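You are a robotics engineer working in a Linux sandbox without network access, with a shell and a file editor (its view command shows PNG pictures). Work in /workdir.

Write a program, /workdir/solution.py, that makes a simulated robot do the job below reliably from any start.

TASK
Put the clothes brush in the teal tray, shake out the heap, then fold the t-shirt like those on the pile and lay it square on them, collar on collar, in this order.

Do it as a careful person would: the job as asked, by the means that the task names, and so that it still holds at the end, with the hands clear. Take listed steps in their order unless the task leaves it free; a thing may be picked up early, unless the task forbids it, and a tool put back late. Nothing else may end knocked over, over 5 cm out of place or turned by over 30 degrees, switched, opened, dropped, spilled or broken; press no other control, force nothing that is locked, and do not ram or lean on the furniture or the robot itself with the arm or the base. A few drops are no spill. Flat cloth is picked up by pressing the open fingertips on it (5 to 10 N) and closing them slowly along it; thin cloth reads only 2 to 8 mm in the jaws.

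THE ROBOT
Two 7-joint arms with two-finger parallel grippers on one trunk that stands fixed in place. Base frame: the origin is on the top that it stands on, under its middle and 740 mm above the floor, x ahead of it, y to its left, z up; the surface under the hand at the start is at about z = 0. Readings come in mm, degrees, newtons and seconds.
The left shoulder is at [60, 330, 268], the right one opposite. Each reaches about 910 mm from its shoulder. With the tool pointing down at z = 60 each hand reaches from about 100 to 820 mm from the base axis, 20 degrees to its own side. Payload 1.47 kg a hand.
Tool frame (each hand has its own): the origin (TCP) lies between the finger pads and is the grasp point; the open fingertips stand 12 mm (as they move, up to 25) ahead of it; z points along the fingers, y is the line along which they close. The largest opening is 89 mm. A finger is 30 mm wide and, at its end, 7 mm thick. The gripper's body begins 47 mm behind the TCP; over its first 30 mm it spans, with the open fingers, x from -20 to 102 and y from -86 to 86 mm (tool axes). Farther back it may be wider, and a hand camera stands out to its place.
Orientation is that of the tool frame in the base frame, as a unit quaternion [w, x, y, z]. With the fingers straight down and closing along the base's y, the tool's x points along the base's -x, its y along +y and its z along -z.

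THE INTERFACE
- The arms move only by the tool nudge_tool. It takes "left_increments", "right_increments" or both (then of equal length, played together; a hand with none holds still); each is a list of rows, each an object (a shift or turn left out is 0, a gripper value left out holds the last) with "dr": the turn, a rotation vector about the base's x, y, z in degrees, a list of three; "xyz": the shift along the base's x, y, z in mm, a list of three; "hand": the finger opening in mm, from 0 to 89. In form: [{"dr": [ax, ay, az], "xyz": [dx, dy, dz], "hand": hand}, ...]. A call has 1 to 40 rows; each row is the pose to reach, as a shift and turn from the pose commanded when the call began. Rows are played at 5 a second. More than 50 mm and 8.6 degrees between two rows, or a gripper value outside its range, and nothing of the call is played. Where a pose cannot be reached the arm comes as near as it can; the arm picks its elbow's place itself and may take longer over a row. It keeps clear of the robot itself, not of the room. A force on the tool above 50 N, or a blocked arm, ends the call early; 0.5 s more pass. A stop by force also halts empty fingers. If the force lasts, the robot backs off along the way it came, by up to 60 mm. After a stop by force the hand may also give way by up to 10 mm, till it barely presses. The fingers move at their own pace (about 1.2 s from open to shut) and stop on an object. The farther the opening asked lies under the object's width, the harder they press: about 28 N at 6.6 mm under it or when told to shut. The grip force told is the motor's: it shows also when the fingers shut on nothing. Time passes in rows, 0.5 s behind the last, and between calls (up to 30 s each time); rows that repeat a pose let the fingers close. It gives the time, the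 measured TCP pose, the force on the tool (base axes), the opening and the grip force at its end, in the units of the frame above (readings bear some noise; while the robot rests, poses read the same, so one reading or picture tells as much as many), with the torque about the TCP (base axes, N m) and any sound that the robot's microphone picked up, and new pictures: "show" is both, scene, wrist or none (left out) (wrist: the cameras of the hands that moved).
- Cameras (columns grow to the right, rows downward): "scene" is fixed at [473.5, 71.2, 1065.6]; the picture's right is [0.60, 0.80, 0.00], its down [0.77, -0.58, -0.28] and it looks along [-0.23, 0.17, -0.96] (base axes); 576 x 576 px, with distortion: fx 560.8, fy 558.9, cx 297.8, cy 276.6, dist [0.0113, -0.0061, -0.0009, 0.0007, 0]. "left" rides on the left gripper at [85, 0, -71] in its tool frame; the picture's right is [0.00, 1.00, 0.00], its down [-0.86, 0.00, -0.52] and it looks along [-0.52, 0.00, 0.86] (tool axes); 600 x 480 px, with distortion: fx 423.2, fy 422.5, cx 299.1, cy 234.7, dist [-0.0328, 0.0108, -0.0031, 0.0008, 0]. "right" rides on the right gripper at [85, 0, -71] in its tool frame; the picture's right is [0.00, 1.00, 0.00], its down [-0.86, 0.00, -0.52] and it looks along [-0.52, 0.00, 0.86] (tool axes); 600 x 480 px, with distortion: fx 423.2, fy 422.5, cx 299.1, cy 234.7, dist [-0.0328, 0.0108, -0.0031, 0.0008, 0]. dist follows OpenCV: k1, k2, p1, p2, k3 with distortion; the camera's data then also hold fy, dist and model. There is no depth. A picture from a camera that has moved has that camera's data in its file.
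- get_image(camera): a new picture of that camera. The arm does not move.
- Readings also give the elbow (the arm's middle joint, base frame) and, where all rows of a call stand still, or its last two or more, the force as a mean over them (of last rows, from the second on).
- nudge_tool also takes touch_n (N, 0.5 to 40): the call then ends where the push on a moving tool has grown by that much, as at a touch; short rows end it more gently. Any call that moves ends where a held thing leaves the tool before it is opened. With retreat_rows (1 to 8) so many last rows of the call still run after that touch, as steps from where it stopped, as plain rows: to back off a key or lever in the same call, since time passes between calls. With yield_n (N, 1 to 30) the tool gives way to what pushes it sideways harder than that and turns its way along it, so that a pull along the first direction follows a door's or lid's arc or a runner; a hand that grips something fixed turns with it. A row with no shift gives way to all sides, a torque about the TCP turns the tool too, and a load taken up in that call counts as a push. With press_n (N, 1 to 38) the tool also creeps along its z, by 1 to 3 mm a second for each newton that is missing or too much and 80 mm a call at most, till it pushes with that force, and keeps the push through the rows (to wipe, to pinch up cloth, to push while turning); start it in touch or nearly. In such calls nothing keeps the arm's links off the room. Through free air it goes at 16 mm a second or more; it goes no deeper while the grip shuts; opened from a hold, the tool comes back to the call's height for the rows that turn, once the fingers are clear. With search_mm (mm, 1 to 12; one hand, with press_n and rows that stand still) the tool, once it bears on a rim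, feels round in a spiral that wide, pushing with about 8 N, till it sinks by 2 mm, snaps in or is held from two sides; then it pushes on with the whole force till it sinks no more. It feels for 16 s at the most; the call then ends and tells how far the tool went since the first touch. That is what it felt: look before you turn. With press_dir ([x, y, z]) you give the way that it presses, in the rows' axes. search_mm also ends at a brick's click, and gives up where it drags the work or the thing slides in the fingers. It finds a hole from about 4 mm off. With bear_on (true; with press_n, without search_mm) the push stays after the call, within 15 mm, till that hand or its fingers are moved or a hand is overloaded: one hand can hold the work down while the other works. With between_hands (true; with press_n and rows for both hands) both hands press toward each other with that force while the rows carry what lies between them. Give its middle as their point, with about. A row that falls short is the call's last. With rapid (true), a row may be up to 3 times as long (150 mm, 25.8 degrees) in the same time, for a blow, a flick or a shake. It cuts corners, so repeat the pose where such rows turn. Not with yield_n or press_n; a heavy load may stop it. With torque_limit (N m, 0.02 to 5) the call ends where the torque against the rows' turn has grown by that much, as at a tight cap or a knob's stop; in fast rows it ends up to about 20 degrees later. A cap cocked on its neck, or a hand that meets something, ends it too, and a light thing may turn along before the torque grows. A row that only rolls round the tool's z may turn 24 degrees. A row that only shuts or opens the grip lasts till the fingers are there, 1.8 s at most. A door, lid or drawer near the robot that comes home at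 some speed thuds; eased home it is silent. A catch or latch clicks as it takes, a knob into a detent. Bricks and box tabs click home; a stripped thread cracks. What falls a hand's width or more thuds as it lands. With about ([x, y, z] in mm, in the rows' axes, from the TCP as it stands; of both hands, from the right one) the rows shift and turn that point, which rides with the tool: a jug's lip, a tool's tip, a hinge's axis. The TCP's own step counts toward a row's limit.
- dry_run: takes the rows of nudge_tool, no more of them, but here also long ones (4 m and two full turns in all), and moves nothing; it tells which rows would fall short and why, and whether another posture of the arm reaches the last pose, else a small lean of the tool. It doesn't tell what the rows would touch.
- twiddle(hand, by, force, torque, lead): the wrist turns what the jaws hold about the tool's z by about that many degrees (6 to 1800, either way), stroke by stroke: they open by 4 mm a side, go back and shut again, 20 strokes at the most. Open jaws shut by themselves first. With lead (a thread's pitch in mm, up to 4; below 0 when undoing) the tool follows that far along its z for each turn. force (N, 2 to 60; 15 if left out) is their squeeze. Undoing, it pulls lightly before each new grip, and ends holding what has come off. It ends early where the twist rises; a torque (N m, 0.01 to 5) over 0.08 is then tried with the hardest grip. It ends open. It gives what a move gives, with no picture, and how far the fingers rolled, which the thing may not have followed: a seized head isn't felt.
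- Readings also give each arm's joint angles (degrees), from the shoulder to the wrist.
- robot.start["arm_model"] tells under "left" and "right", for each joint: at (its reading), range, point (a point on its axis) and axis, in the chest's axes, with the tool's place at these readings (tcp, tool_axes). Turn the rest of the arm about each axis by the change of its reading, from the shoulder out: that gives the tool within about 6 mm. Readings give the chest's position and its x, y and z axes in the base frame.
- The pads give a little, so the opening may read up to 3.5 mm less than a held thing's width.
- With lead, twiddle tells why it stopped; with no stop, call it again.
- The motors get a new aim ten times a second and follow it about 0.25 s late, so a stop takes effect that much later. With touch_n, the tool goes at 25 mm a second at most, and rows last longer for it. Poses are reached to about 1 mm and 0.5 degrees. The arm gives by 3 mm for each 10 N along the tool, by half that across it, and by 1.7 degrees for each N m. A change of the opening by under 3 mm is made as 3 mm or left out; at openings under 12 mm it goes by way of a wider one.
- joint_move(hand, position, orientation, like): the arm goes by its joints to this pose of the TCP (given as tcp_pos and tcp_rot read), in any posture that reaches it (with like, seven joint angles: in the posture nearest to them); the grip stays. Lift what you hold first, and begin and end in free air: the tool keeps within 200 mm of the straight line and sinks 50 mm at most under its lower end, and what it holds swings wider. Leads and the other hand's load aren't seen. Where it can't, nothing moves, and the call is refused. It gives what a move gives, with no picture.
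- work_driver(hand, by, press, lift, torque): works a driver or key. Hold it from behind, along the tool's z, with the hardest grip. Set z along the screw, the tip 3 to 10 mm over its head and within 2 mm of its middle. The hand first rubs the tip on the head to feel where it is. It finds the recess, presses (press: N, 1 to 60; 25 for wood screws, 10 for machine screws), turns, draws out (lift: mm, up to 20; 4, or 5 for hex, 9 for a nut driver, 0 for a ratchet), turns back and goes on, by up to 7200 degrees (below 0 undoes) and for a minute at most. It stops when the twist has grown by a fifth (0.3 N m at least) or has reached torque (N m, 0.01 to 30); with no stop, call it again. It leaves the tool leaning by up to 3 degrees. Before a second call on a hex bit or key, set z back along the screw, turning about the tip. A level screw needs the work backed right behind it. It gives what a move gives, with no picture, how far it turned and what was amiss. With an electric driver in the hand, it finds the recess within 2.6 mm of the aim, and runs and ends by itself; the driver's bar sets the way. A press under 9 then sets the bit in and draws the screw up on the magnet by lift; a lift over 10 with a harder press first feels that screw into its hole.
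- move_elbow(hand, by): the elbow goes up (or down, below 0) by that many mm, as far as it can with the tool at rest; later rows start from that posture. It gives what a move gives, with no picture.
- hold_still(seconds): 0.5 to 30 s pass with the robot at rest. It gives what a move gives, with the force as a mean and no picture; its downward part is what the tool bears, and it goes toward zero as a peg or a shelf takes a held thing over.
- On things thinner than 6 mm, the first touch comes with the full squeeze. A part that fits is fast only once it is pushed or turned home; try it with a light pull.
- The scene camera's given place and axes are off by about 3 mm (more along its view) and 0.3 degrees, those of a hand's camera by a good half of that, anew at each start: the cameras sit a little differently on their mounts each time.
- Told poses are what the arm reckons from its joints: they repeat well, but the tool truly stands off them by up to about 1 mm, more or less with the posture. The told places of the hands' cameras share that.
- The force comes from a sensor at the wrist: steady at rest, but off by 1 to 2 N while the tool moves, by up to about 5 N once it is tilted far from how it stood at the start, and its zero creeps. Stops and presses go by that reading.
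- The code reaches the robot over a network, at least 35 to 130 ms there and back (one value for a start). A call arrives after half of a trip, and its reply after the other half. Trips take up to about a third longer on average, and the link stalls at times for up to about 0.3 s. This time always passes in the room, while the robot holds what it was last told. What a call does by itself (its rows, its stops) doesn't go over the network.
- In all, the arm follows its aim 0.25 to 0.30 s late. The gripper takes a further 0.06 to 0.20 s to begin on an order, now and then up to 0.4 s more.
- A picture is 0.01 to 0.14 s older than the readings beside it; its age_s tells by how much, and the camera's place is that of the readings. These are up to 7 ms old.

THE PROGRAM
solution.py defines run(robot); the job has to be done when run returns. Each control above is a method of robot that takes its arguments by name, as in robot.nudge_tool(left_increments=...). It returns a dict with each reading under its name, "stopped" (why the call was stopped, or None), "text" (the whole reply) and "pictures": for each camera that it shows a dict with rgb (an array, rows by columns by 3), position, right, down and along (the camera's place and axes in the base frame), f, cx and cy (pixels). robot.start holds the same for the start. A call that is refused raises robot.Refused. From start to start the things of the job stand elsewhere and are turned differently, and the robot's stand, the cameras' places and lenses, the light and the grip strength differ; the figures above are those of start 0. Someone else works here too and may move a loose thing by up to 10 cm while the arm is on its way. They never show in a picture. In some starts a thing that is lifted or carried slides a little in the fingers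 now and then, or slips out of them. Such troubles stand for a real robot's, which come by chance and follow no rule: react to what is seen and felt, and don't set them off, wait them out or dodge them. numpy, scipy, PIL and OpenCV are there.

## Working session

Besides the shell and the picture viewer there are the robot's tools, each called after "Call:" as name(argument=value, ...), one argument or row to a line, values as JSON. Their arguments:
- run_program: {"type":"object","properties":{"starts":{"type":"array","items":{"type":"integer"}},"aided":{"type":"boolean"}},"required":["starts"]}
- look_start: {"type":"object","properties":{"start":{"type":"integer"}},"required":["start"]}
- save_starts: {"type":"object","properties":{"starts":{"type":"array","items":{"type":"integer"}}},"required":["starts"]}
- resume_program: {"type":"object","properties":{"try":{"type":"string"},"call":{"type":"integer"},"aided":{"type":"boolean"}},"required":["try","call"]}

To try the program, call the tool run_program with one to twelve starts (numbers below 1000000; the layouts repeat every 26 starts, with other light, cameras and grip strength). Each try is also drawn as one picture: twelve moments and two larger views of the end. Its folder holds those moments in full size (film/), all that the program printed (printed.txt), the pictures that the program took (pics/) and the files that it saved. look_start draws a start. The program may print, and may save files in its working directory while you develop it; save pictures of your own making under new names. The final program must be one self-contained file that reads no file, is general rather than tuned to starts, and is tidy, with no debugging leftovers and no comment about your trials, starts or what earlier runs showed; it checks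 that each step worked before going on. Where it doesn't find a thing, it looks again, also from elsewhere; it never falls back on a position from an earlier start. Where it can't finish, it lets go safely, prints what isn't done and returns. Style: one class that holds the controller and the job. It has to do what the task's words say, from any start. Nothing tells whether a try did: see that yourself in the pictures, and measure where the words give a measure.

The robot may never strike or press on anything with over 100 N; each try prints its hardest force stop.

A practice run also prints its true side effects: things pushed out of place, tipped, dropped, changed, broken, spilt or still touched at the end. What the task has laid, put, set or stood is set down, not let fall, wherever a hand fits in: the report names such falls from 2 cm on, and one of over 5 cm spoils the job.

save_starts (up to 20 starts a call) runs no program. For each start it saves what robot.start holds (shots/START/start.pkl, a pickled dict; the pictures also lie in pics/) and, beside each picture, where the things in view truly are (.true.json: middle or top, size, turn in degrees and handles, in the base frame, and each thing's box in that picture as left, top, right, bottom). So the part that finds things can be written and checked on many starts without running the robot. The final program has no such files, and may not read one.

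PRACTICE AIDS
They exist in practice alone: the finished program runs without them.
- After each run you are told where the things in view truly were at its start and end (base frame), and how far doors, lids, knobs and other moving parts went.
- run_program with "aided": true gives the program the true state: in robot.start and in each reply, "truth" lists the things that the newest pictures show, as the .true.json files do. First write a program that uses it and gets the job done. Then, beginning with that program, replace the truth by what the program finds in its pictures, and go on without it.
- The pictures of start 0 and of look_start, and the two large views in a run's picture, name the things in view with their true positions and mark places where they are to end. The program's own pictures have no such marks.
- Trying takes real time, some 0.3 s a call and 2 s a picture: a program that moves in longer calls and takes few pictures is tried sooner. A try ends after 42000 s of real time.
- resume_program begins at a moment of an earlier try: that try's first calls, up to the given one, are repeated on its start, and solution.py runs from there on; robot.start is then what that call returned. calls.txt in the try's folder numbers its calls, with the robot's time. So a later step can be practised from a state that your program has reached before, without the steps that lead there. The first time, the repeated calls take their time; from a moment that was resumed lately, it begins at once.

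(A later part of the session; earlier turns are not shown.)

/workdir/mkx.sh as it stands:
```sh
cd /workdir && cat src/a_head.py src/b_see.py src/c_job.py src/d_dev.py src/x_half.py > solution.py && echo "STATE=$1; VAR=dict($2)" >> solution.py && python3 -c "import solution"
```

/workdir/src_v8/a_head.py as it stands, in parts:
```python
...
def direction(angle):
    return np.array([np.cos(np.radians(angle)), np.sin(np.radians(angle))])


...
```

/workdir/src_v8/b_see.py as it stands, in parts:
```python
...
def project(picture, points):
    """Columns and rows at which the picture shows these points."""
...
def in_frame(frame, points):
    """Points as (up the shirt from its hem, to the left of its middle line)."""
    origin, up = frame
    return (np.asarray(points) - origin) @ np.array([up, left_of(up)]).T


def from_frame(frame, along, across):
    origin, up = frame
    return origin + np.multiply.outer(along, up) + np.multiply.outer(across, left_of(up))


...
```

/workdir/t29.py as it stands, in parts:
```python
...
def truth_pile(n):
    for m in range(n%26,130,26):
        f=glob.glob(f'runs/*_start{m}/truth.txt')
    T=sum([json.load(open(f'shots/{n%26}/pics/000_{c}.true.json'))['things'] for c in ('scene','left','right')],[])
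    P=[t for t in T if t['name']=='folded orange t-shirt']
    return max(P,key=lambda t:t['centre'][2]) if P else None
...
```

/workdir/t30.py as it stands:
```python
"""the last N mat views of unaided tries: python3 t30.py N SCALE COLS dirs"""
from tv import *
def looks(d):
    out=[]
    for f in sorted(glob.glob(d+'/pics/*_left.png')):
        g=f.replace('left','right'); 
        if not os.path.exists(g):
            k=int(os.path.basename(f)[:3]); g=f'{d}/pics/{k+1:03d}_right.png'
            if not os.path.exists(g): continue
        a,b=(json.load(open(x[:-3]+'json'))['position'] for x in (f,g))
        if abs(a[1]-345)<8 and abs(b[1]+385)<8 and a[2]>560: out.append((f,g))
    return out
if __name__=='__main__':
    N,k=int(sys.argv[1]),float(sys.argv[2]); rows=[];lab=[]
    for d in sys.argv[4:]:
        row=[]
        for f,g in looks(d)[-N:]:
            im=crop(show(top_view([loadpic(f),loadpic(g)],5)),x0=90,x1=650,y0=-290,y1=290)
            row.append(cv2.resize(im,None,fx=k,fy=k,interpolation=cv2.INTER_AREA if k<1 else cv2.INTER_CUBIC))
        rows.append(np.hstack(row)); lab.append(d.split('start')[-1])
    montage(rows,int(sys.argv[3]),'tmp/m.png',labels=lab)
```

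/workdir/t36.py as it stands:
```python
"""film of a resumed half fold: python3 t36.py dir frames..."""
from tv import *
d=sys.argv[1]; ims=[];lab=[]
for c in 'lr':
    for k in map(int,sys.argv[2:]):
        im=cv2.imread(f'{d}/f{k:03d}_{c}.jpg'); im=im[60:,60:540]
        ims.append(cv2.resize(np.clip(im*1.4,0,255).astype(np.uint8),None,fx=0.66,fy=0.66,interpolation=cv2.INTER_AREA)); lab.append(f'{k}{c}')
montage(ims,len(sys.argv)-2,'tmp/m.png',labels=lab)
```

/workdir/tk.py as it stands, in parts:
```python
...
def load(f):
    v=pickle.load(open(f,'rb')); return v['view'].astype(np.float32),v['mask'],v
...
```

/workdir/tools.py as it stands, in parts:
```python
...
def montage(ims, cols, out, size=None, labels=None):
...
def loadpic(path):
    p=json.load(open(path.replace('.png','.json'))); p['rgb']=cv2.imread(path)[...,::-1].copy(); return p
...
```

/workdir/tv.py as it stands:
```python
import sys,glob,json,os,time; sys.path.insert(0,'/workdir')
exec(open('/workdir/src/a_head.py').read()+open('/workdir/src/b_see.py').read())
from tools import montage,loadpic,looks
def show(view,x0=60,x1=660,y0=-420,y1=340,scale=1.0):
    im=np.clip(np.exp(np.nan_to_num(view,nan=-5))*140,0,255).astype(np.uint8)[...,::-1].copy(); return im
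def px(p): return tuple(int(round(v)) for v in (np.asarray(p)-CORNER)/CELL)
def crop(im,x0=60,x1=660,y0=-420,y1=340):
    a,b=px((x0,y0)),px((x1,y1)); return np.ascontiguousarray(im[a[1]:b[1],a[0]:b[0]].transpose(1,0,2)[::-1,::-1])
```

View /workdir/tmp/m.png

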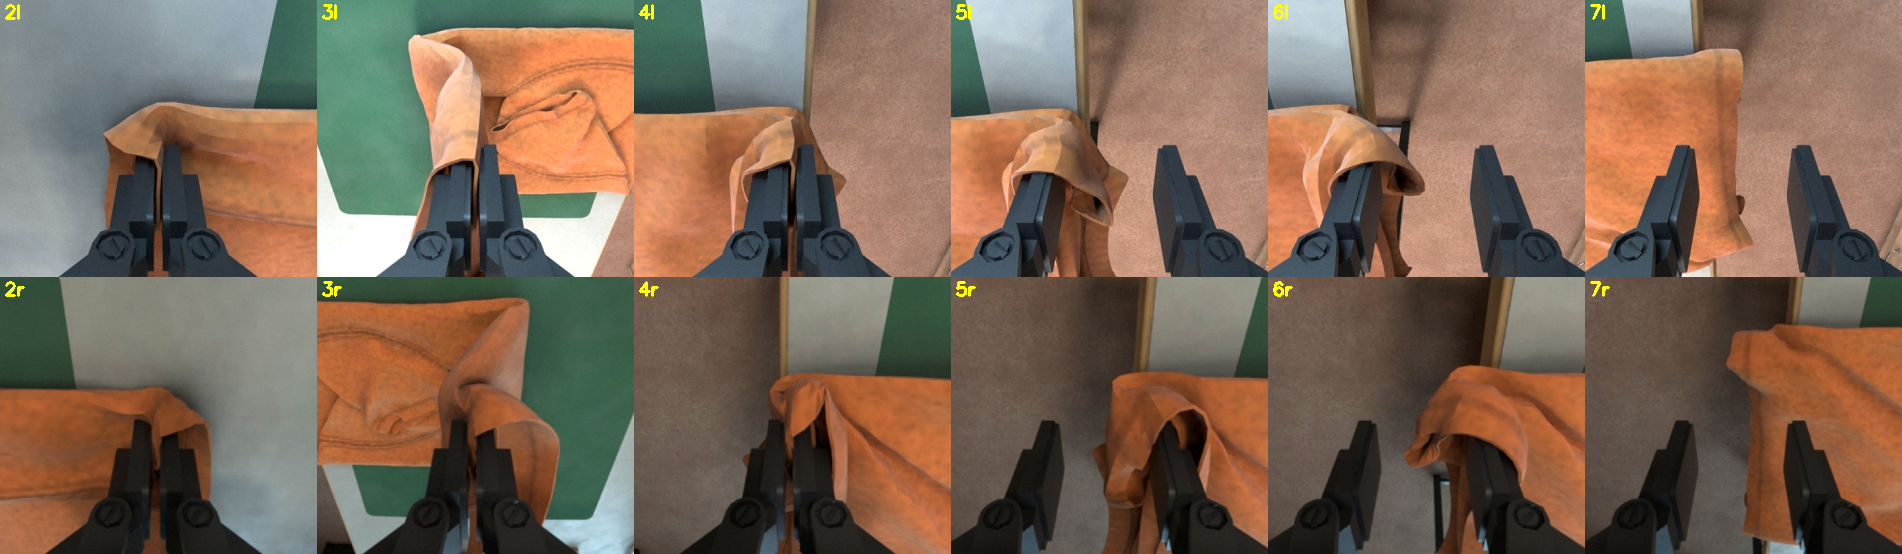

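```bash
cd /workdir && python3 - <<'EOF'
import glob,ast,numpy as np
for f in sorted(glob.glob('runs/01[3-7]_start*/truth.txt')):
    out=[]
    for line in open(f):
        n,what,rest=line.split(' ',2)
        if what in('packet','final'):
            for t in ast.literal_eval(rest):
                if t['name']=='orange t-shirt': out.append((what,np.round(t['own_corners'][:2]).astype(int).tolist(),np.round(t.get('top_edge_middle',t.get('top_middle',[0]))).astype(int).tolist())); keys=list(t)
    if out: print(f[5:17],out[0], out[-1] if len(out)>1 else '')
print(keys)
EOF
```

```text
013_start40/ ('packet', [[639, -51, -24], [631, 77, -4]], [0]) ('final', [[315, 385, 58], [318, 556, 60]], [0])
013_start41/ ('packet', [[642, -37, -7], [637, 55, -5]], [0]) ('final', [[308, 407, 69], [275, 503, 59]], [0])
013_start42/ ('packet', [[643, -54, -12], [632, 41, 2]], [0]) ('final', [[377, 362, 74], [330, 491, 60]], [0])
013_start44/ ('packet', [[634, -63, -15], [638, 35, -6]], [0]) ('final', [[297, 401, 61], [280, 532, 53]], [0])
013_start45/ ('packet', [[630, -39, 14], [638, 61, 7]], [0]) ('final', [[259, 399, 62], [265, 511, 66]], [0])
013_start46/ ('packet', [[636, -56, 10], [647, 56, 8]], [0]) ('final', [[279, 374, 68], [279, 511, 73]], [0])
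013_start58/ ('packet', [[631, -42, 15], [627, 56, 24]], [0]) ('final', [[321, 382, 62], [271, 502, 58]], [0])
013_start60/ ('packet', [[634, -40, -13], [643, 46, -8]], [0]) ('final', [[334, 383, 80], [329, 491, 73]], [0])
013_start63/ ('packet', [[641, -65, 1], [641, 16, -5]], [0]) ('final', [[327, 417, 75], [300, 538, 61]], [0])
015_start50/ ('packet', [[637, -55, 14], [631, 72, -5]], [0]) ('final', [[291, 386, 64], [299, 531, 58]], [0])
015_start59/ ('packet', [[640, -63, 13], [631, 22, 9]], [0]) ('final', [[239, 386, 52], [249, 532, 67]], [0])
015_start61/ ('packet', [[633, -60, -2], [639, 40, 11]], [0]) ('final', [[286, 395, 64], [288, 498, 61]], [0])
015_start66/ ('packet', [[642, -65, -13], [636, 39, -14]], [0]) ('final', [[351, 412, 71], [364, 523, 74]], [0])
015_start70/ ('packet', [[642, -42, -8], [634, 67, 0]], [0]) ('final', [[287, 399, 60], [301, 547, 52]], [0])
015_start76/ ('packet', [[639, -41, -6], [632, 44, 1]], [0]) ('final', [[301, 414, 59], [300, 521, 56]], [0])
016_start65/ ('packet', [[624, -118, 17], [640, 50, 6]], [0]) 
016_start81/ ('packet', [[628, -54, -15], [639, 41, -24]], [0]) 
016_start84/ ('packet', [[629, -60, 4], [634, 59, 8]], [0]) 
016_start87/ ('packet', [[643, -46, 1], [635, 60, -15]], [0]) 
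017_start101 ('packet', [[641, -45, -7], [636, 42, -9]], [0]) ('final', [[341, 414, 75], [314, 517, 53]], [0])
017_start90/ ('packet', [[640, -37, 2], [640, 52, 3]], [0]) ('final', [[299, 405, 55], [297, 536, 55]], [0])
017_start91/ ('packet', [[640, -32, -9], [647, 85, -8]], [0]) ('final', [[282, 374, 56], [282, 513, 59]], [0])
017_start92/ ('packet', [[640, -55, -16], [644, 38, -4]], [0]) ('final', [[340, 388, 54], [333, 525, 52]], [0])
017_start93/ ('packet', [[642, -55, 4], [637, 58, -8]], [0]) ('final', [[274, 356, 61], [279, 512, 62]], [0])
017_start97/ ('packet', [[636, -41, -12], [644, 58, 5]], [0]) ('final', [[252, 397, 56], [267, 517, 52]], [0])
017_start98/ ('packet', [[636, -55, -1], [638, 43, 6]], [0]) ('final', [[275, 347, 55], [232, 518, 57]], [0])
017_start99/ ('packet', [[645, -24, -14], [634, 70, 2]], [0]) ('final', [[351, 359, 63], [317, 524, 52]], [0])
['name', 'centre', 'corners', 'top_z', 'own_corners', 'lies_open', 'neck']
```

```bash
cd /workdir && sh mkx.sh 107 "legs=lambda leg:[leg(7,20,0,opening=40),leg(13,24,22),leg(35,24,65)]"
```

```text
(no output)
```

Call:
resume_program(
  try="019_start107",
  call=116,
)

```text
start 107: the program ran to its end; ended at 295 s after 7 calls; force stops 0; side effects: none; picture: runs/021_start107/film.png
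truly, at the start (base frame, mm): clothes brush middle [479.0, 255.0, 15.0], turned 69.0 degrees; teal tray top [428.0, 647.0, 4.0], turned 85.0 degrees; orange t-shirt middle [432.0, 29.0, 37.0], its own corners (two of the hem, then the upper outer ends) [[349.0, 38.0, 2.0], [440.0, 55.0, 2.0], [450.0, -73.0, 1.0], [375.0, 103.0, 1.0]], the middle of its top edge [528.0, -35.0, 2.0], 17% lying open; folded orange t-shirt middle [348.0, 448.0, 40.0], turned 97.0 degrees; folded orange t-shirt middle [347.0, 440.0, 19.0], turned 94.0 degrees; shirt board middle [350.0, 447.0, 5.0], turned 96.0 degrees; teal tray middle [428.0, 647.0, 10.0], turned 85.0 degrees; yellow duster middle [118.0, 658.0, 22.0], its own corners [[-4.0, 639.0, 21.0], [58.0, 664.0, 0.0], [226.0, 642.0, 2.0], [251.0, 664.0, 25.0]], 20% lying open
truly, at the end (base frame, mm): clothes brush middle [429.0, 648.0, 19.0], turned 85.0 degrees; teal tray top [428.0, 647.0, 4.0], turned 85.0 degrees; orange t-shirt middle [513.0, 1.0, 11.0], its own corners (two of the hem, then the upper outer ends) [[641.0, -57.0, -23.0], [646.0, 74.0, -11.0], [518.0, -41.0, 12.0], [514.0, 42.0, 18.0]], the middle of its top edge [624.0, 8.0, 0.0], 29% lying open
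```

```bash
cd /workdir && tail -3 runs/021_start107/log.txt | cut -c1-80; python3 - <<'EOF'
import glob,ast,numpy as np,json
exec(open('t29.py').read().split('def local')[0])
for f in sorted(glob.glob('runs/01[3-7]_start*/truth.txt')):
    last=None
    for line in open(f):
        n,what,rest=line.split(' ',2)
        if what in('final','checked'):
            for t in ast.literal_eval(rest):
                if t['name']=='orange t-shirt': last=t
    if last:
        n=int(f.split('start')[1].split('/')[0]); P=truth_pile(n)
        if not P: continue
        fr=(np.array(P['centre'][:2]),direction(P['yaw']-90))
        R=lambda p: np.round(np.c_[in_frame(fr,np.array(p)[...,:2]).reshape(-1,2),np.array(p).reshape(-1,len(np.array(p).T))[:,2:]]).astype(int).tolist()
        print(f[5:17],'top',last['top_z'],'corners',R(last['corners']),'hem',R(last['own_corners'][:2]),'neck',R(last['neck']))
print(P)
EOF
```

```text
#7 295/389 packet v02 ([149,-3] [1,0.02]) | l [371,259,491] o88.5 Fz0.0 r [370,-
#7 295/389 sides 8.8 | l [371,259,491] o88.5 Fz0.0 r [370,-300,490] o88.5 Fz0.0
#7 295/389 plan [258,265] [76,-86] 506.4 | l [371,259,491] o88.5 Fz0.0 r [370,-3
013_start41/ top 91.0 corners [[-93, 112, 80], [-93, -80, 62], [120, -105, 68], [124, 106, 65]] hem [[-56, -29, 69], [-89, 67, 59]] neck [[-94, 12, 52]]
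013_start42/ top 93.0 corners [[128, 99, 60], [-83, 112, 65], [-90, -98, 67], [123, -105, 64]] hem [[-61, -71, 74], [-90, 63, 60]] neck [[-92, 4, 52]]
013_start44/ top 88.0 corners [[-99, 115, 76], [-93, -95, 62], [121, -108, 66], [120, 101, 69]] hem [[-89, -46, 61], [-113, 84, 53]] neck [[-101, 6, 52]]
013_start45/ top 92.0 corners [[130, 106, 55], [-87, 93, 73], [-78, -101, 86], [136, -97, 64]] hem [[-87, -53, 62], [-79, 58, 66]] neck [[-86, 2, 57]]
013_start46/ top 89.0 corners [[119, 104, 69], [-101, 95, 61], [-83, -107, 50], [117, -105, 71]] hem [[-80, -62, 68], [-66, 74, 73]] neck [[-103, -9, 53]]
013_start58/ top 91.0 corners [[125, 101, 56], [-88, 109, 61], [-86, -91, 84], [136, -101, 62]] hem [[-65, -54, 62], [-98, 71, 58]] neck [[-91, -10, 56]]
013_start60/ top 92.0 corners [[131, 90, 65], [-87, 103, 65], [-88, -98, 62], [119, -106, 70]] hem [[-69, -51, 80], [-61, 57, 73]] neck [[-90, 11, 52]]
013_start63/ top 91.0 corners [[-91, 114, 78], [-102, -85, 58], [107, -107, 67], [132, 94, 68]] hem [[-86, -38, 75], [-107, 85, 61]] neck [[-104, 12, 60]]
015_start50/ top 87.0 corners [[-81, 118, 49], [-92, -93, 70], [123, -110, 53], [135, 106, 57]] hem [[-91, -64, 64], [-90, 81, 58]] neck [[-90, 1, 52]]
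015_start59/ top 88.0 corners [[118, 107, 61], [-94, 105, 67], [-96, -96, 71], [117, -100, 62]] hem [[-105, -77, 52], [-97, 69, 67]] neck [[-101, -3, 59]]
015_start61/ top 91.0 corners [[126, 94, 63], [-99, 108, 64], [-92, -97, 56], [116, -102, 66]] hem [[-89, -46, 64], [-80, 57, 61]] neck [[-96, 19, 52]]
015_start70/ top 95.0 corners [[-101, 106, 66], [-97, -87, 55], [112, -103, 61], [117, 108, 64]] hem [[-99, -48, 60], [-92, 100, 52]] neck [[-105, 3, 52]]
015_start76/ top 89.0 corners [[-91, 115, 78], [-105, -85, 56], [119, -98, 62], [126, 95, 65]] hem [[-82, -35, 59], [-89, 71, 56]] neck [[-98, 15, 52]]
017_start101 top 91.0 corners [[114, 97, 78], [-107, 103, 75], [-113, -78, 72], [108, -103, 72]] hem [[-77, -36, 75], [-104, 67, 53]] neck [[-109, 11, 54]]
017_start90/ top 93.0 corners [[-100, 124, 65], [-104, -93, 57], [116, -99, 62], [113, 99, 66]] hem [[-95, -44, 55], [-109, 86, 55]] neck [[-104, 5, 52]]
017_start91/ top 91.0 corners [[116, 96, 64], [-94, 100, 63], [-97, -91, 69], [119, -108, 69]] hem [[-97, -72, 56], [-83, 66, 59]] neck [[-97, 1, 54]]
017_start93/ top 89.0 corners [[116, 97, 69], [-103, 100, 62], [-97, -101, 71], [122, -95, 62]] hem [[-90, -80, 61], [-85, 76, 62]] neck [[-111, -3, 52]]
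017_start97/ top 91.0 corners [[115, 97, 65], [-105, 95, 72], [-99, -96, 60], [117, -102, 64]] hem [[-94, -55, 56], [-77, 64, 52]] neck [[-99, -5, 52]]
017_start98/ top 85.0 corners [[117, 99, 58], [-105, 111, 74], [-104, -95, 57], [122, -93, 69]] hem [[-87, -88, 55], [-112, 86, 57]] neck [[-110, -1, 52]]
017_start99/ top 91.0 corners [[120, 93, 54], [-103, 99, 70], [-84, -110, 66], [123, -91, 70]] hem [[-75, -86, 63], [-92, 82, 52]] neck [[-96, -10, 52]]
{'name': 'folded orange t-shirt', 'centre': [417.0, 452.0, 40.0], 'size': [215.0, 244.0, 21.0], 'yaw': 96.0, 'tilt': 0, 'foot_top_z': [30.0, 50.0], 'box': [252, 324, 395, 460]}
```

```bash
cd /workdir && cat > t37.py <<'EOF'
"""packet of resumed tries: both cameras at the look, and the close views after the release"""
from t30 import *
ims=[];lab=[]
for d in sys.argv[1:]:
    f,g=looks(d)[0]; row=[]
    for x in (f,g):
        p=loadpic(x); a,b=np.meshgrid(np.arange(670,360,-1/1.0),np.arange(160,-160,-1/1.0),indexing='ij')
        u,v=project(p,np.dstack([a,b,a*0+20])); im=cv2.remap(p['rgb'],u.astype(np.float32),v.astype(np.float32),cv2.INTER_CUBIC)[...,::-1]
        row.append(np.clip(im*(150/np.percentile(im[...,2],80)*1.25),0,255).astype(np.uint8))
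    n=int([l for l in open(d+'/log.txt') if ' packet ' in l][0].split()[0][1:])
    for k in (2,n-1):
      for c in 'lr':
        im=cv2.imread(f'{d}/f{k:03d}_{c}.jpg')[60:,90:510]; row.append(cv2.resize(np.clip(im*1.4,0,255).astype(np.uint8),(310,310),interpolation=cv2.INTER_AREA))
    ims.append(np.hstack(row)); lab.append(d[5:8])
montage(ims,1,'tmp/m.png',labels=lab)
EOF
sh mkx.sh 107 "inset=22,least=80,legs=lambda leg:[leg(7,20,0,opening=40),leg(13,24,22),leg(35,24,65)]"; python3 t37.py runs/020_start107 runs/021_start107
```

```text
[ WARN:0@0.288] global loadsave.cpp:275 findDecoder imread_('runs/021_start107/f002_r.jpg'): can't open/read file: check file path/integrity
Traceback (most recent call last):
  File "/workdir/t37.py", line 13, in <module>
    im=cv2.imread(f'{d}/f{k:03d}_{c}.jpg')[60:,90:510]; row.append(cv2.resize(np.clip(im*1.4,0,255).astype(np.uint8),(310,310),interpolation=cv2.INTER_AREA))
       ~~~~~~~~~~~~~~~~~~~~~~~~~~~~~~~~~~~^^^^^^^^^^^^
TypeError: 'NoneType' object is not subscriptable
```

View /workdir/tmp/m.png

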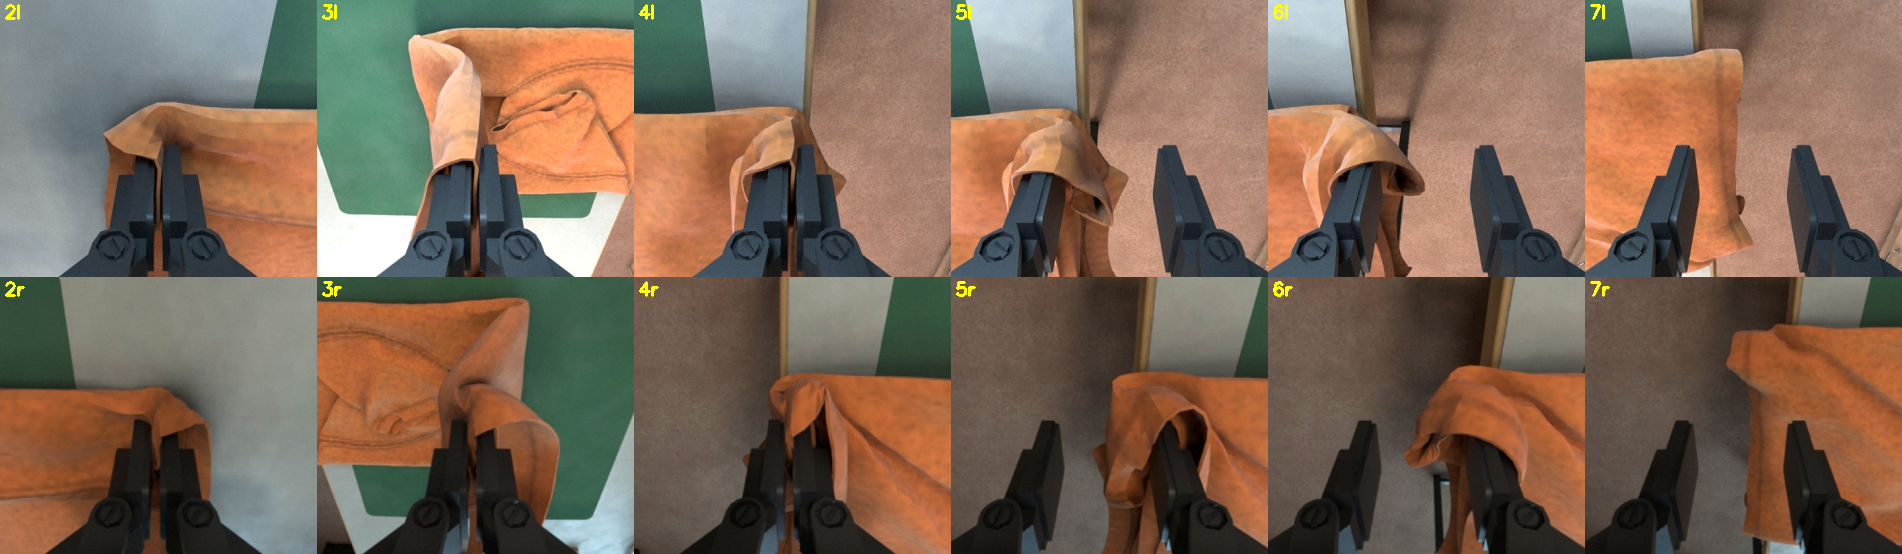

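```bash
cd /workdir && python3 - <<'EOF'
s=open('t37.py').read()
s=s.replace("    for k in (2,n-1):","    m=int([l for l in open(d+'/log.txt') if ' pinched ' in l][0].split()[0][1:]); print(d[5:8],*[l.split('|')[0].split(' ',2)[2] if 'plan' in l else l.split('|')[1].strip() for l in open(d+'/log.txt') if ' plan ' in l or 'pinched' in l or 'landed' in l],sep=' | ')\n    for k in (m,n-1):")
open('t37.py','w').write(s)
EOF
tail -1 solution.py
```

```text
STATE=107; VAR=dict(inset=22,least=80,legs=lambda leg:[leg(7,20,0,opening=40),leg(13,24,22),leg(35,24,65)])
```

Call:
resume_program(
  try="019_start107",
  call=116,
)

```text
start 107: the program ran to its end; ended at 296 s after 7 calls; force stops 0; side effects: none; picture: runs/022_start107/film.png
truly, at the start (base frame, mm): clothes brush middle [479.0, 255.0, 15.0], turned 69.0 degrees; teal tray top [428.0, 647.0, 4.0], turned 85.0 degrees; orange t-shirt middle [432.0, 29.0, 37.0], its own corners (two of the hem, then the upper outer ends) [[349.0, 38.0, 2.0], [440.0, 55.0, 2.0], [450.0, -73.0, 1.0], [375.0, 103.0, 1.0]], the middle of its top edge [528.0, -35.0, 2.0], 17% lying open; folded orange t-shirt middle [348.0, 448.0, 40.0], turned 97.0 degrees; folded orange t-shirt middle [347.0, 440.0, 19.0], turned 94.0 degrees; shirt board middle [350.0, 447.0, 5.0], turned 96.0 degrees; teal tray middle [428.0, 647.0, 10.0], turned 85.0 degrees; yellow duster middle [118.0, 658.0, 22.0], its own corners [[-4.0, 639.0, 21.0], [58.0, 664.0, 0.0], [226.0, 642.0, 2.0], [251.0, 664.0, 25.0]], 20% lying open
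truly, at the end (base frame, mm): clothes brush middle [429.0, 648.0, 19.0], turned 85.0 degrees; teal tray top [428.0, 647.0, 4.0], turned 85.0 degrees; orange t-shirt middle [511.0, 0.0, 11.0], its own corners (two of the hem, then the upper outer ends) [[640.0, -62.0, -24.0], [641.0, 76.0, -11.0], [520.0, -42.0, 12.0], [514.0, 40.0, 17.0]], the middle of its top edge [624.0, 9.0, -2.0], 29% lying open
```

```bash
cd /workdir && python3 t37.py runs/020_start107 runs/021_start107 runs/022_start107
```

```text
020 | l [172,79,4] o2.7 Fz6.2 r [176,-84,5] o3.5 Fz6.8 | l [607,89,20] o2.7 Fz-0.1 r [610,-77,19] o3.1 Fz1.1 | plan [258,271] [72,-86] 505.0 
021 | l [173,79,4] o2.7 Fz9.9 r [176,-84,4] o3.5 Fz6.7 | l [607,89,20] o2.7 Fz0.5 r [610,-77,20] o3.1 Fz0.2 | plan [258,265] [76,-86] 506.4 
022 | l [173,88,4] o3.5 Fz9.0 r [176,-92,5] o3.1 Fz5.5 | l [607,97,20] o3.1 Fz0.5 r [609,-86,19] o3.1 Fz0.5 | plan [258,265] [74,-85] 498.6 
```

View /workdir/tmp/m.png

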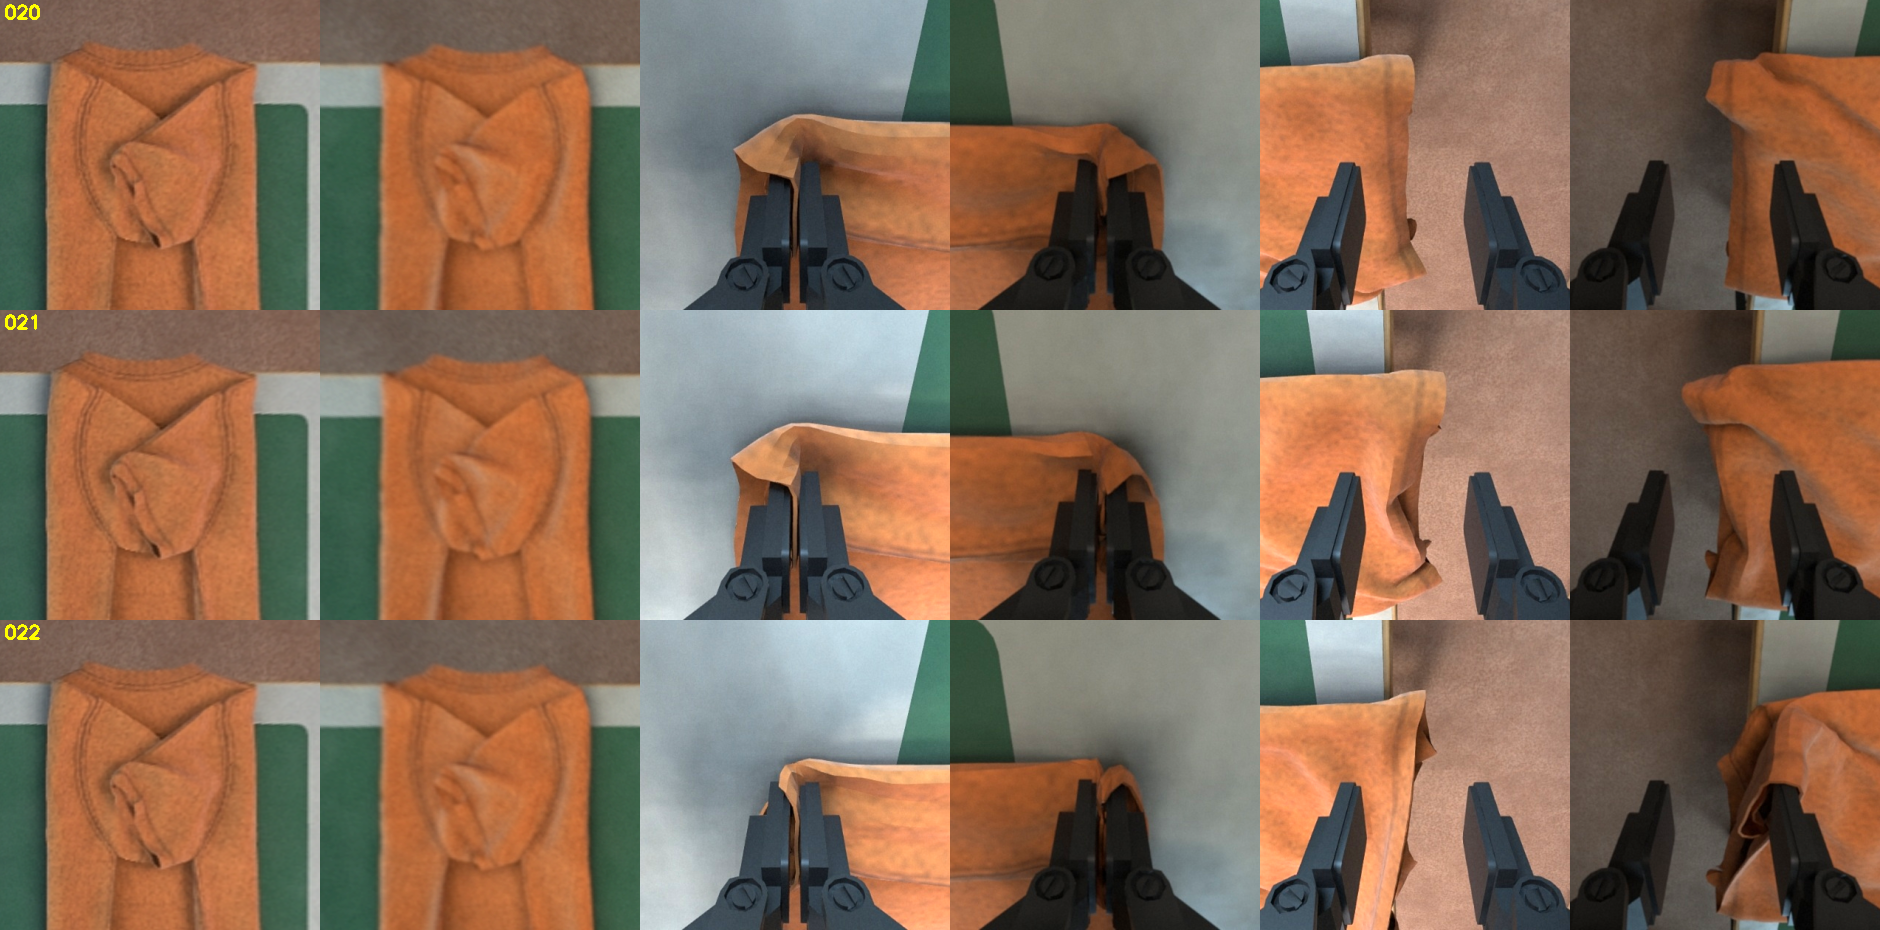

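```bash
cd /workdir && sed -i 's/looks(d)\[0\]/looks(d)[1]/; s/for k in (m,n-1):/for k in (n-2,n-1):/' t37.py && python3 t37.py runs/020_start107 runs/021_start107 runs/022_start107 >/dev/null
```

```text
(no output)
```

View /workdir/tmp/m.png

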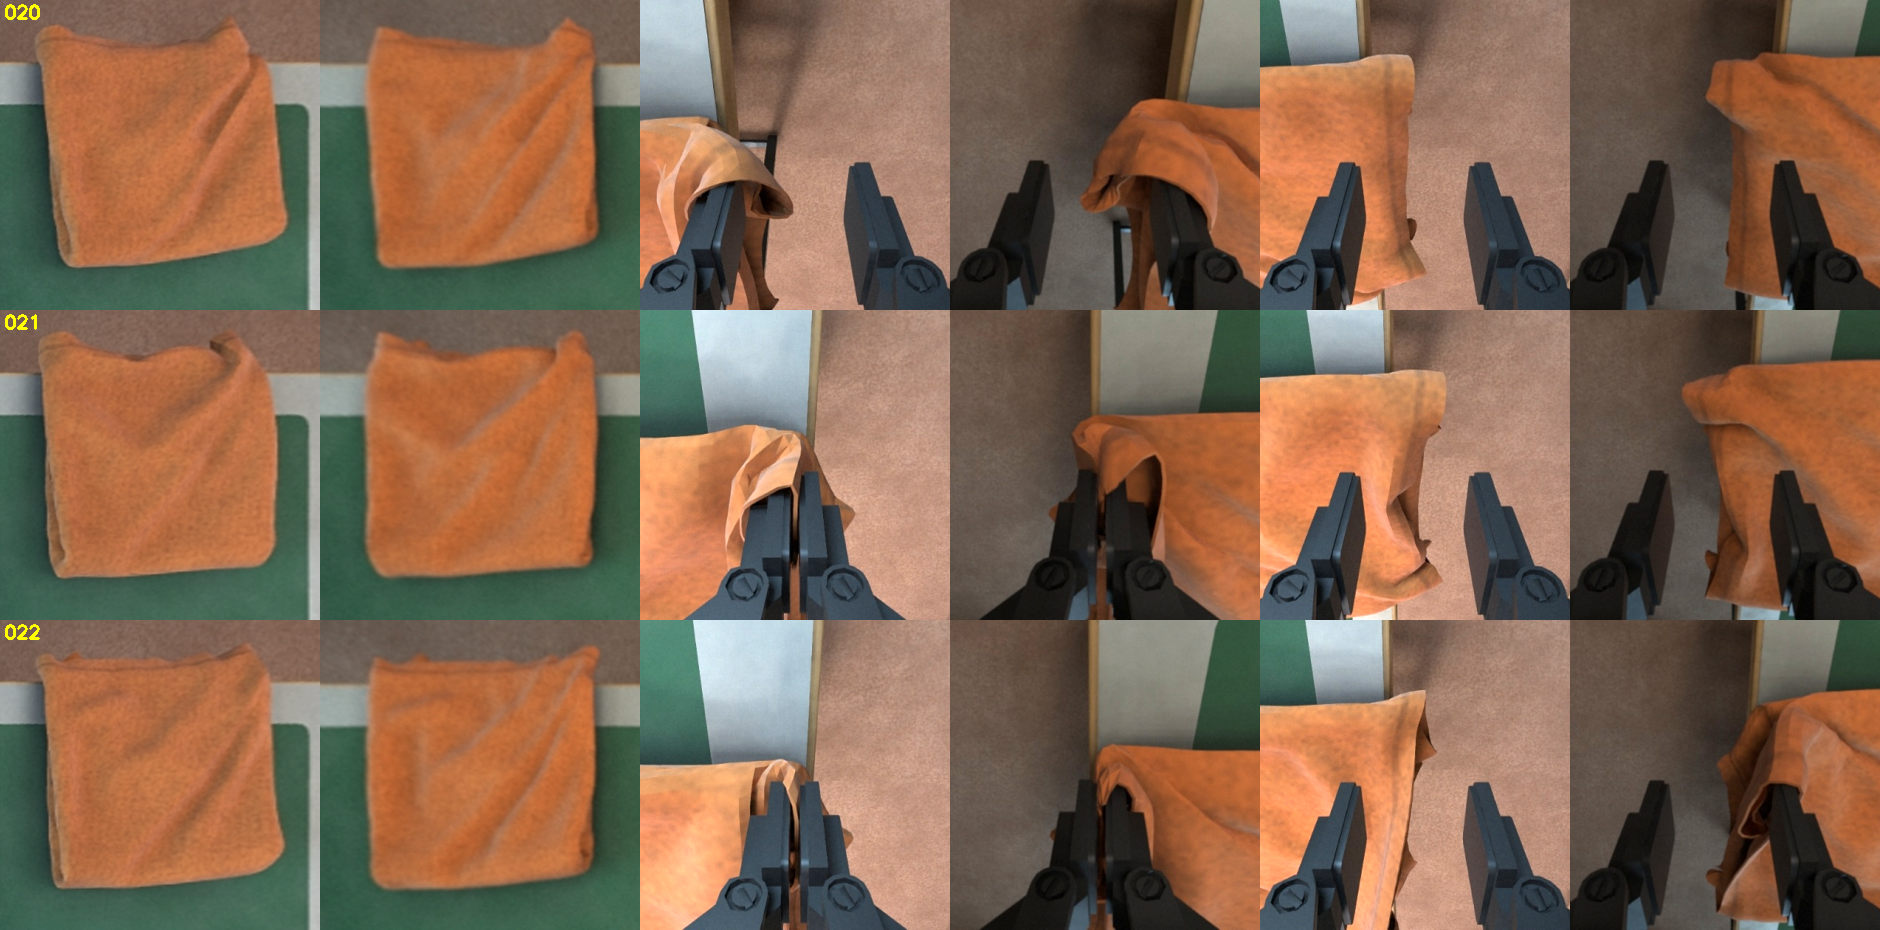

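```bash
cd /workdir && python3 - <<'EOF'
import glob,ast,numpy as np
for f in sorted(glob.glob('runs/01[5-7]_start*/truth.txt')):
    out={}
    for line in open(f):
        n,what,rest=line.split(' ',2)
        if what in('side','packet') and 'packet' not in out:
            for t in ast.literal_eval(rest):
                if t['name']=='orange t-shirt': out[what]=t
    if 'packet' in out:
        pl=[l.split('|')[0].split(' ',2)[2] for l in open(f.replace('truth','log')) if ' plan ' in l]
        a,b=out['side'],out['packet']
        print(f[5:17],'neck',np.round(a['neck']).astype(int),np.round(b['neck']).astype(int),'cuffs',np.round(np.array(b['own_corners'][2:])-a['own_corners'][2:])[:,0],'top',a['top_z'],b['top_z'],pl[:1])
EOF
```

```text
015_start50/ neck [613  -4   2] [613  -3   2] cuffs [1. 5.] top 37.0 40.0 ['plan [249,245] [81,-82] 492.8 ']
015_start59/ neck [616 -17   2] [616 -17   2] cuffs [1. 4.] top 36.0 41.0 ['plan [248,259] [81,-78] 495.2 ']
015_start61/ neck [616  -2   2] [615  -1   2] cuffs [1. 4.] top 49.0 46.0 ['plan [250,250] [72,-80] 494.3 ']
015_start66/ neck [615  -6   2] [615  -5   2] cuffs [0. 2.] top 38.0 41.0 ['plan [256,257] [76,-85] 504.6 ']
015_start70/ neck [623   2   2] [623   2   1] cuffs [1. 1.] top 39.0 38.0 ['plan [257,256] [87,-77] 506.1 ']
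015_start76/ neck [613   3   2] [612   4   2] cuffs [2. 3.] top 49.0 47.0 ['plan [248,254] [74,-78] 498.5 ']
016_start65/ neck [630  95  -7] [631  95  -5] cuffs [0. 1.] top 40.0 51.0 ['plan [263,265] [84,-79] 483.8 ']
016_start81/ neck [618  38   2] [618  40   1] cuffs [-2. -3.] top 31.0 34.0 ['plan [264,256] [82,-70] 513.7 ']
016_start84/ neck [573 -28   2] [543  71   2] cuffs [ -9. -36.] top 40.0 47.0 ['plan [247,250] [65,-87] 488.2 ']
016_start87/ neck [620  20   1] [621  41   0] cuffs [-1.  6.] top 31.0 39.0 ['plan [256,267] [87,-65] 501.8 ']
017_start101 neck [614   7   2] [613   7   2] cuffs [1. 1.] top 26.0 40.0 ['plan [250,258] [74,-80] 502.1 ']
017_start90/ neck [621   7   1] [620   7   1] cuffs [0. 4.] top 41.0 41.0 ['plan [251,253] [82,-78] 495.3 ']
017_start91/ neck [620  22   2] [620  23   1] cuffs [2. 1.] top 24.0 34.0 ['plan [254,257] [74,-82] 502.2 ']
017_start92/ neck [617  -1   2] [617  -1   2] cuffs [1. 1.] top 26.0 30.0 ['plan [253,255] [73,-79] 503.1 ']
017_start93/ neck [624   0   2] [623   0   1] cuffs [1. 0.] top 27.0 37.0 ['plan [248,258] [76,-78] 502.6 ']
017_start97/ neck [618   2   2] [618   3   2] cuffs [2. 3.] top 26.0 36.0 ['plan [251,257] [77,-75] 498.9 ']
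017_start98/ neck [617  -4   2] [616  -4   2] cuffs [1. 4.] top 27.0 34.0 ['plan [248,250] [80,-78] 495.9 ']
017_start99/ neck [618  26   3] [619  27   2] cuffs [2. 2.] top 23.0 39.0 ['plan [252,258] [75,-78] 501.1 ']
```

```bash
cd /workdir && sh mkx.sh 107 "inset=22,target=3,stack=True,legs=lambda leg:[leg(7,20,0,opening=40),leg(13,24,22),leg(35,24,65)]"
```

```text
(no output)
```

Call:
resume_program(
  try="019_start107",
  call=116,
)

```text
start 107: the program ran to its end; ended at 324 s after 21 calls; force stops 0; side effects: none; picture: runs/023_start107/film.png
truly, at the start (base frame, mm): clothes brush middle [479.0, 255.0, 15.0], turned 69.0 degrees; teal tray top [428.0, 647.0, 4.0], turned 85.0 degrees; orange t-shirt middle [432.0, 29.0, 37.0], its own corners (two of the hem, then the upper outer ends) [[349.0, 38.0, 2.0], [440.0, 55.0, 2.0], [450.0, -73.0, 1.0], [375.0, 103.0, 1.0]], the middle of its top edge [528.0, -35.0, 2.0], 17% lying open; folded orange t-shirt middle [348.0, 448.0, 40.0], turned 97.0 degrees; folded orange t-shirt middle [347.0, 440.0, 19.0], turned 94.0 degrees; shirt board middle [350.0, 447.0, 5.0], turned 96.0 degrees; teal tray middle [428.0, 647.0, 10.0], turned 85.0 degrees; yellow duster middle [118.0, 658.0, 22.0], its own corners [[-4.0, 639.0, 21.0], [58.0, 664.0, 0.0], [226.0, 642.0, 2.0], [251.0, 664.0, 25.0]], 20% lying open
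truly, at the end (base frame, mm): clothes brush middle [429.0, 648.0, 19.0], turned 85.0 degrees; teal tray top [428.0, 647.0, 4.0], turned 85.0 degrees; orange t-shirt middle [359.0, 450.0, 64.0], its own corners (two of the hem, then the upper outer ends) [[263.0, 364.0, 68.0], [253.0, 515.0, 57.0], [323.0, 409.0, 64.0], [332.0, 483.0, 55.0]], the middle of its top edge [239.0, 438.0, 52.0], 29% lying open; folded orange t-shirt middle [348.0, 448.0, 40.0], turned 97.0 degrees
```

```bash
cd /workdir && cut -d'|' -f1 runs/023_start107/log.txt | tail -12 && cat > t38.py <<'EOF'
"""resumed try through to the pile: packet, hanging, final from the left and right"""
from t30 import *
import pickle
ims=[];lab=[]
for d in sys.argv[1:]:
    pile=pickle.load(open('tmp/state%s.pkl'%d.split('start')[-1],'rb'))[1]
    f,g=looks(d)[1]; row=[]
    for x in (g,):
        p=loadpic(x); a,b=np.meshgrid(np.arange(670,360,-1/1.0),np.arange(160,-160,-1/1.0),indexing='ij')
        u,v=project(p,np.dstack([a,b,a*0+20])); im=cv2.remap(p['rgb'],u.astype(np.float32),v.astype(np.float32),cv2.INTER_CUBIC)[...,::-1]
        row.append(np.clip(im*(150/np.percentile(im[...,2],80)*1.25),0,255).astype(np.uint8))
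    n=int([l for l in open(d+'/log.txt') if ' down ' in l][0].split()[0][1:])
    for c in 'lr':
        im=cv2.imread(f'{d}/f{n:03d}_{c}.jpg'); row.append(cv2.resize(np.clip(im*1.4,0,255).astype(np.uint8),(388,310),interpolation=cv2.INTER_AREA))
    p=loadpic(sorted(glob.glob(d+'/pics/*_left.png'))[-1]); a,b=np.meshgrid(np.arange(155,-155,-1.0),np.arange(150,-150,-1.0),indexing='ij')
    u,v=project(p,np.dstack([from_frame(pile['frame'],a,b),a*0+68])); row.append(np.clip(1.4*cv2.remap(p['rgb'],u.astype(np.float32),v.astype(np.float32),cv2.INTER_CUBIC)[...,::-1],0,255).astype(np.uint8))
    fs=[f for f in sorted(glob.glob(d+'/pics/*_right.png')) if abs(json.load(open(f[:-3]+'json'))['position'][2]-445)<8 and abs(json.load(open(f[:-3]+'json'))['position'][1]+185)<8]
    p=loadpic(fs[-1]); u,v=map(int,project(p,np.r_[pile['middle'],50])); im=p['rgb'][max(v-65,0):v+65,max(u-100,0):u+100][::-1,::-1,::-1]
    row.append(cv2.resize(np.clip(im*1.6,0,255).astype(np.uint8),(int(310*im.shape[1]/im.shape[0]),310),interpolation=cv2.INTER_CUBIC))
    ims.append(np.hstack(row)); lab.append(d[5:8])
montage(ims,1,'tmp/m.png',labels=lab)
EOF
python3 t38.py runs/023_start107
```

```text
#3 285/229 pinched 
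#5 290/614 landed 
#7 296/820 packet v02 ([149,-3] [1,0.02]) 
#7 296/820 sides 10.9 
#7 296/820 plan [258,267] [74,-83] 502.9 
#9 301/891 pressed 
#10 303/1052 scooped 
#11 307/1237 lifted 
#14 313/1526 above 
#17 318/1656 down 
#21 324/1725 final v03 ([354,449] [1,0.1]) 0 [-0,-2] 
#21 324/1725 checked 16.6 8.0 [0,2] 0.0 
```

View /workdir/tmp/m.png

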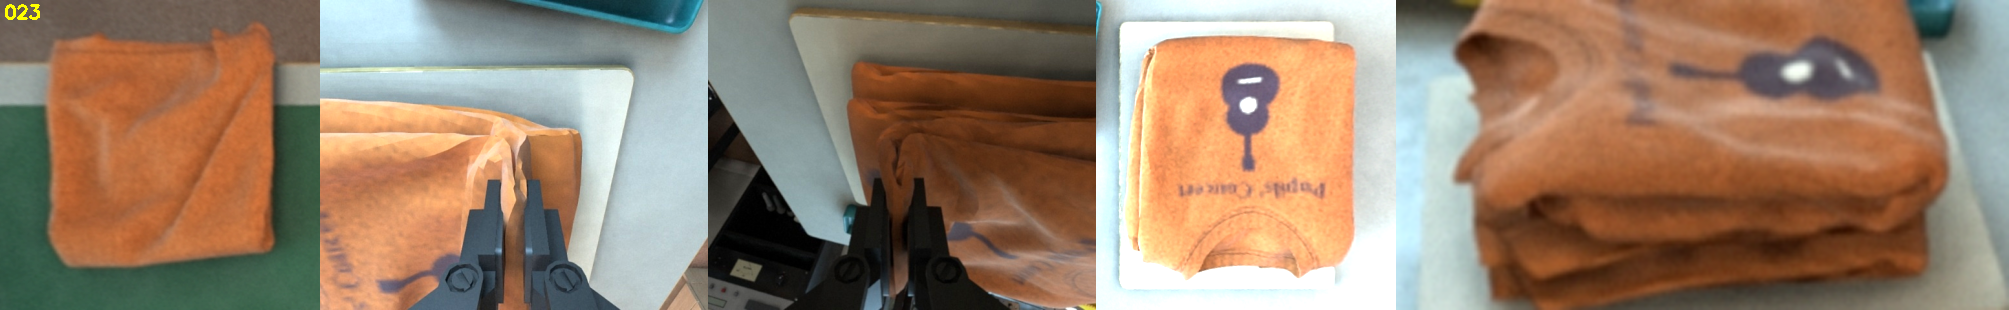

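```bash
cd /workdir && sh mkx.sh 107 "inset=22,target=3,split=True,legs=lambda leg:[leg(7,20,0,opening=40),leg(13,10,6),leg(13,-15,18),leg(35,0,45)]"
```

```text
(no output)
```

Call:
resume_program(
  try="019_start107",
  call=116,
)

```text
start 107: the program ran to its end; ended at 299 s after 10 calls; force stops 0; side effects: none; picture: runs/024_start107/film.png
truly, at the start (base frame, mm): clothes brush middle [479.0, 255.0, 15.0], turned 69.0 degrees; teal tray top [428.0, 647.0, 4.0], turned 85.0 degrees; orange t-shirt middle [432.0, 29.0, 37.0], its own corners (two of the hem, then the upper outer ends) [[349.0, 38.0, 2.0], [440.0, 55.0, 2.0], [450.0, -73.0, 1.0], [375.0, 103.0, 1.0]], the middle of its top edge [528.0, -35.0, 2.0], 17% lying open; folded orange t-shirt middle [348.0, 448.0, 40.0], turned 97.0 degrees; folded orange t-shirt middle [347.0, 440.0, 19.0], turned 94.0 degrees; shirt board middle [350.0, 447.0, 5.0], turned 96.0 degrees; teal tray middle [428.0, 647.0, 10.0], turned 85.0 degrees; yellow duster middle [118.0, 658.0, 22.0], its own corners [[-4.0, 639.0, 21.0], [58.0, 664.0, 0.0], [226.0, 642.0, 2.0], [251.0, 664.0, 25.0]], 20% lying open
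truly, at the end (base frame, mm): clothes brush middle [429.0, 648.0, 19.0], turned 85.0 degrees; teal tray top [428.0, 647.0, 4.0], turned 85.0 degrees; orange t-shirt middle [509.0, 1.0, 11.0], its own corners (two of the hem, then the upper outer ends) [[638.0, -54.0, -19.0], [636.0, 74.0, 9.0], [523.0, -42.0, 12.0], [515.0, 39.0, 19.0]], the middle of its top edge [626.0, 11.0, -1.0], 28% lying open
```

```bash
cd /workdir && python3 t37.py runs/024_start107 && cp tmp/m.png tmp/a.png && python3 t36.py runs/024_start107 5 6 7 8 9 && python3 -c "
import cv2,numpy as np
a=cv2.imread('tmp/a.png')[:,:640];b=cv2.imread('tmp/m.png');a=cv2.resize(np.vstack([a[:,:320],a[:,320:]]),(286,b.shape[0]));cv2.imwrite('tmp/m.png',np.hstack([b,a]))"
```

```text
024 | l [173,87,4] o3.1 Fz13.5 r [176,-93,5] o3.5 Fz6.7 | l [598,97,20] o3.1 Fz0.3 r [602,-86,20] o3.1 Fz0.4 | plan [248,263] [74,-84] 505.0 
```

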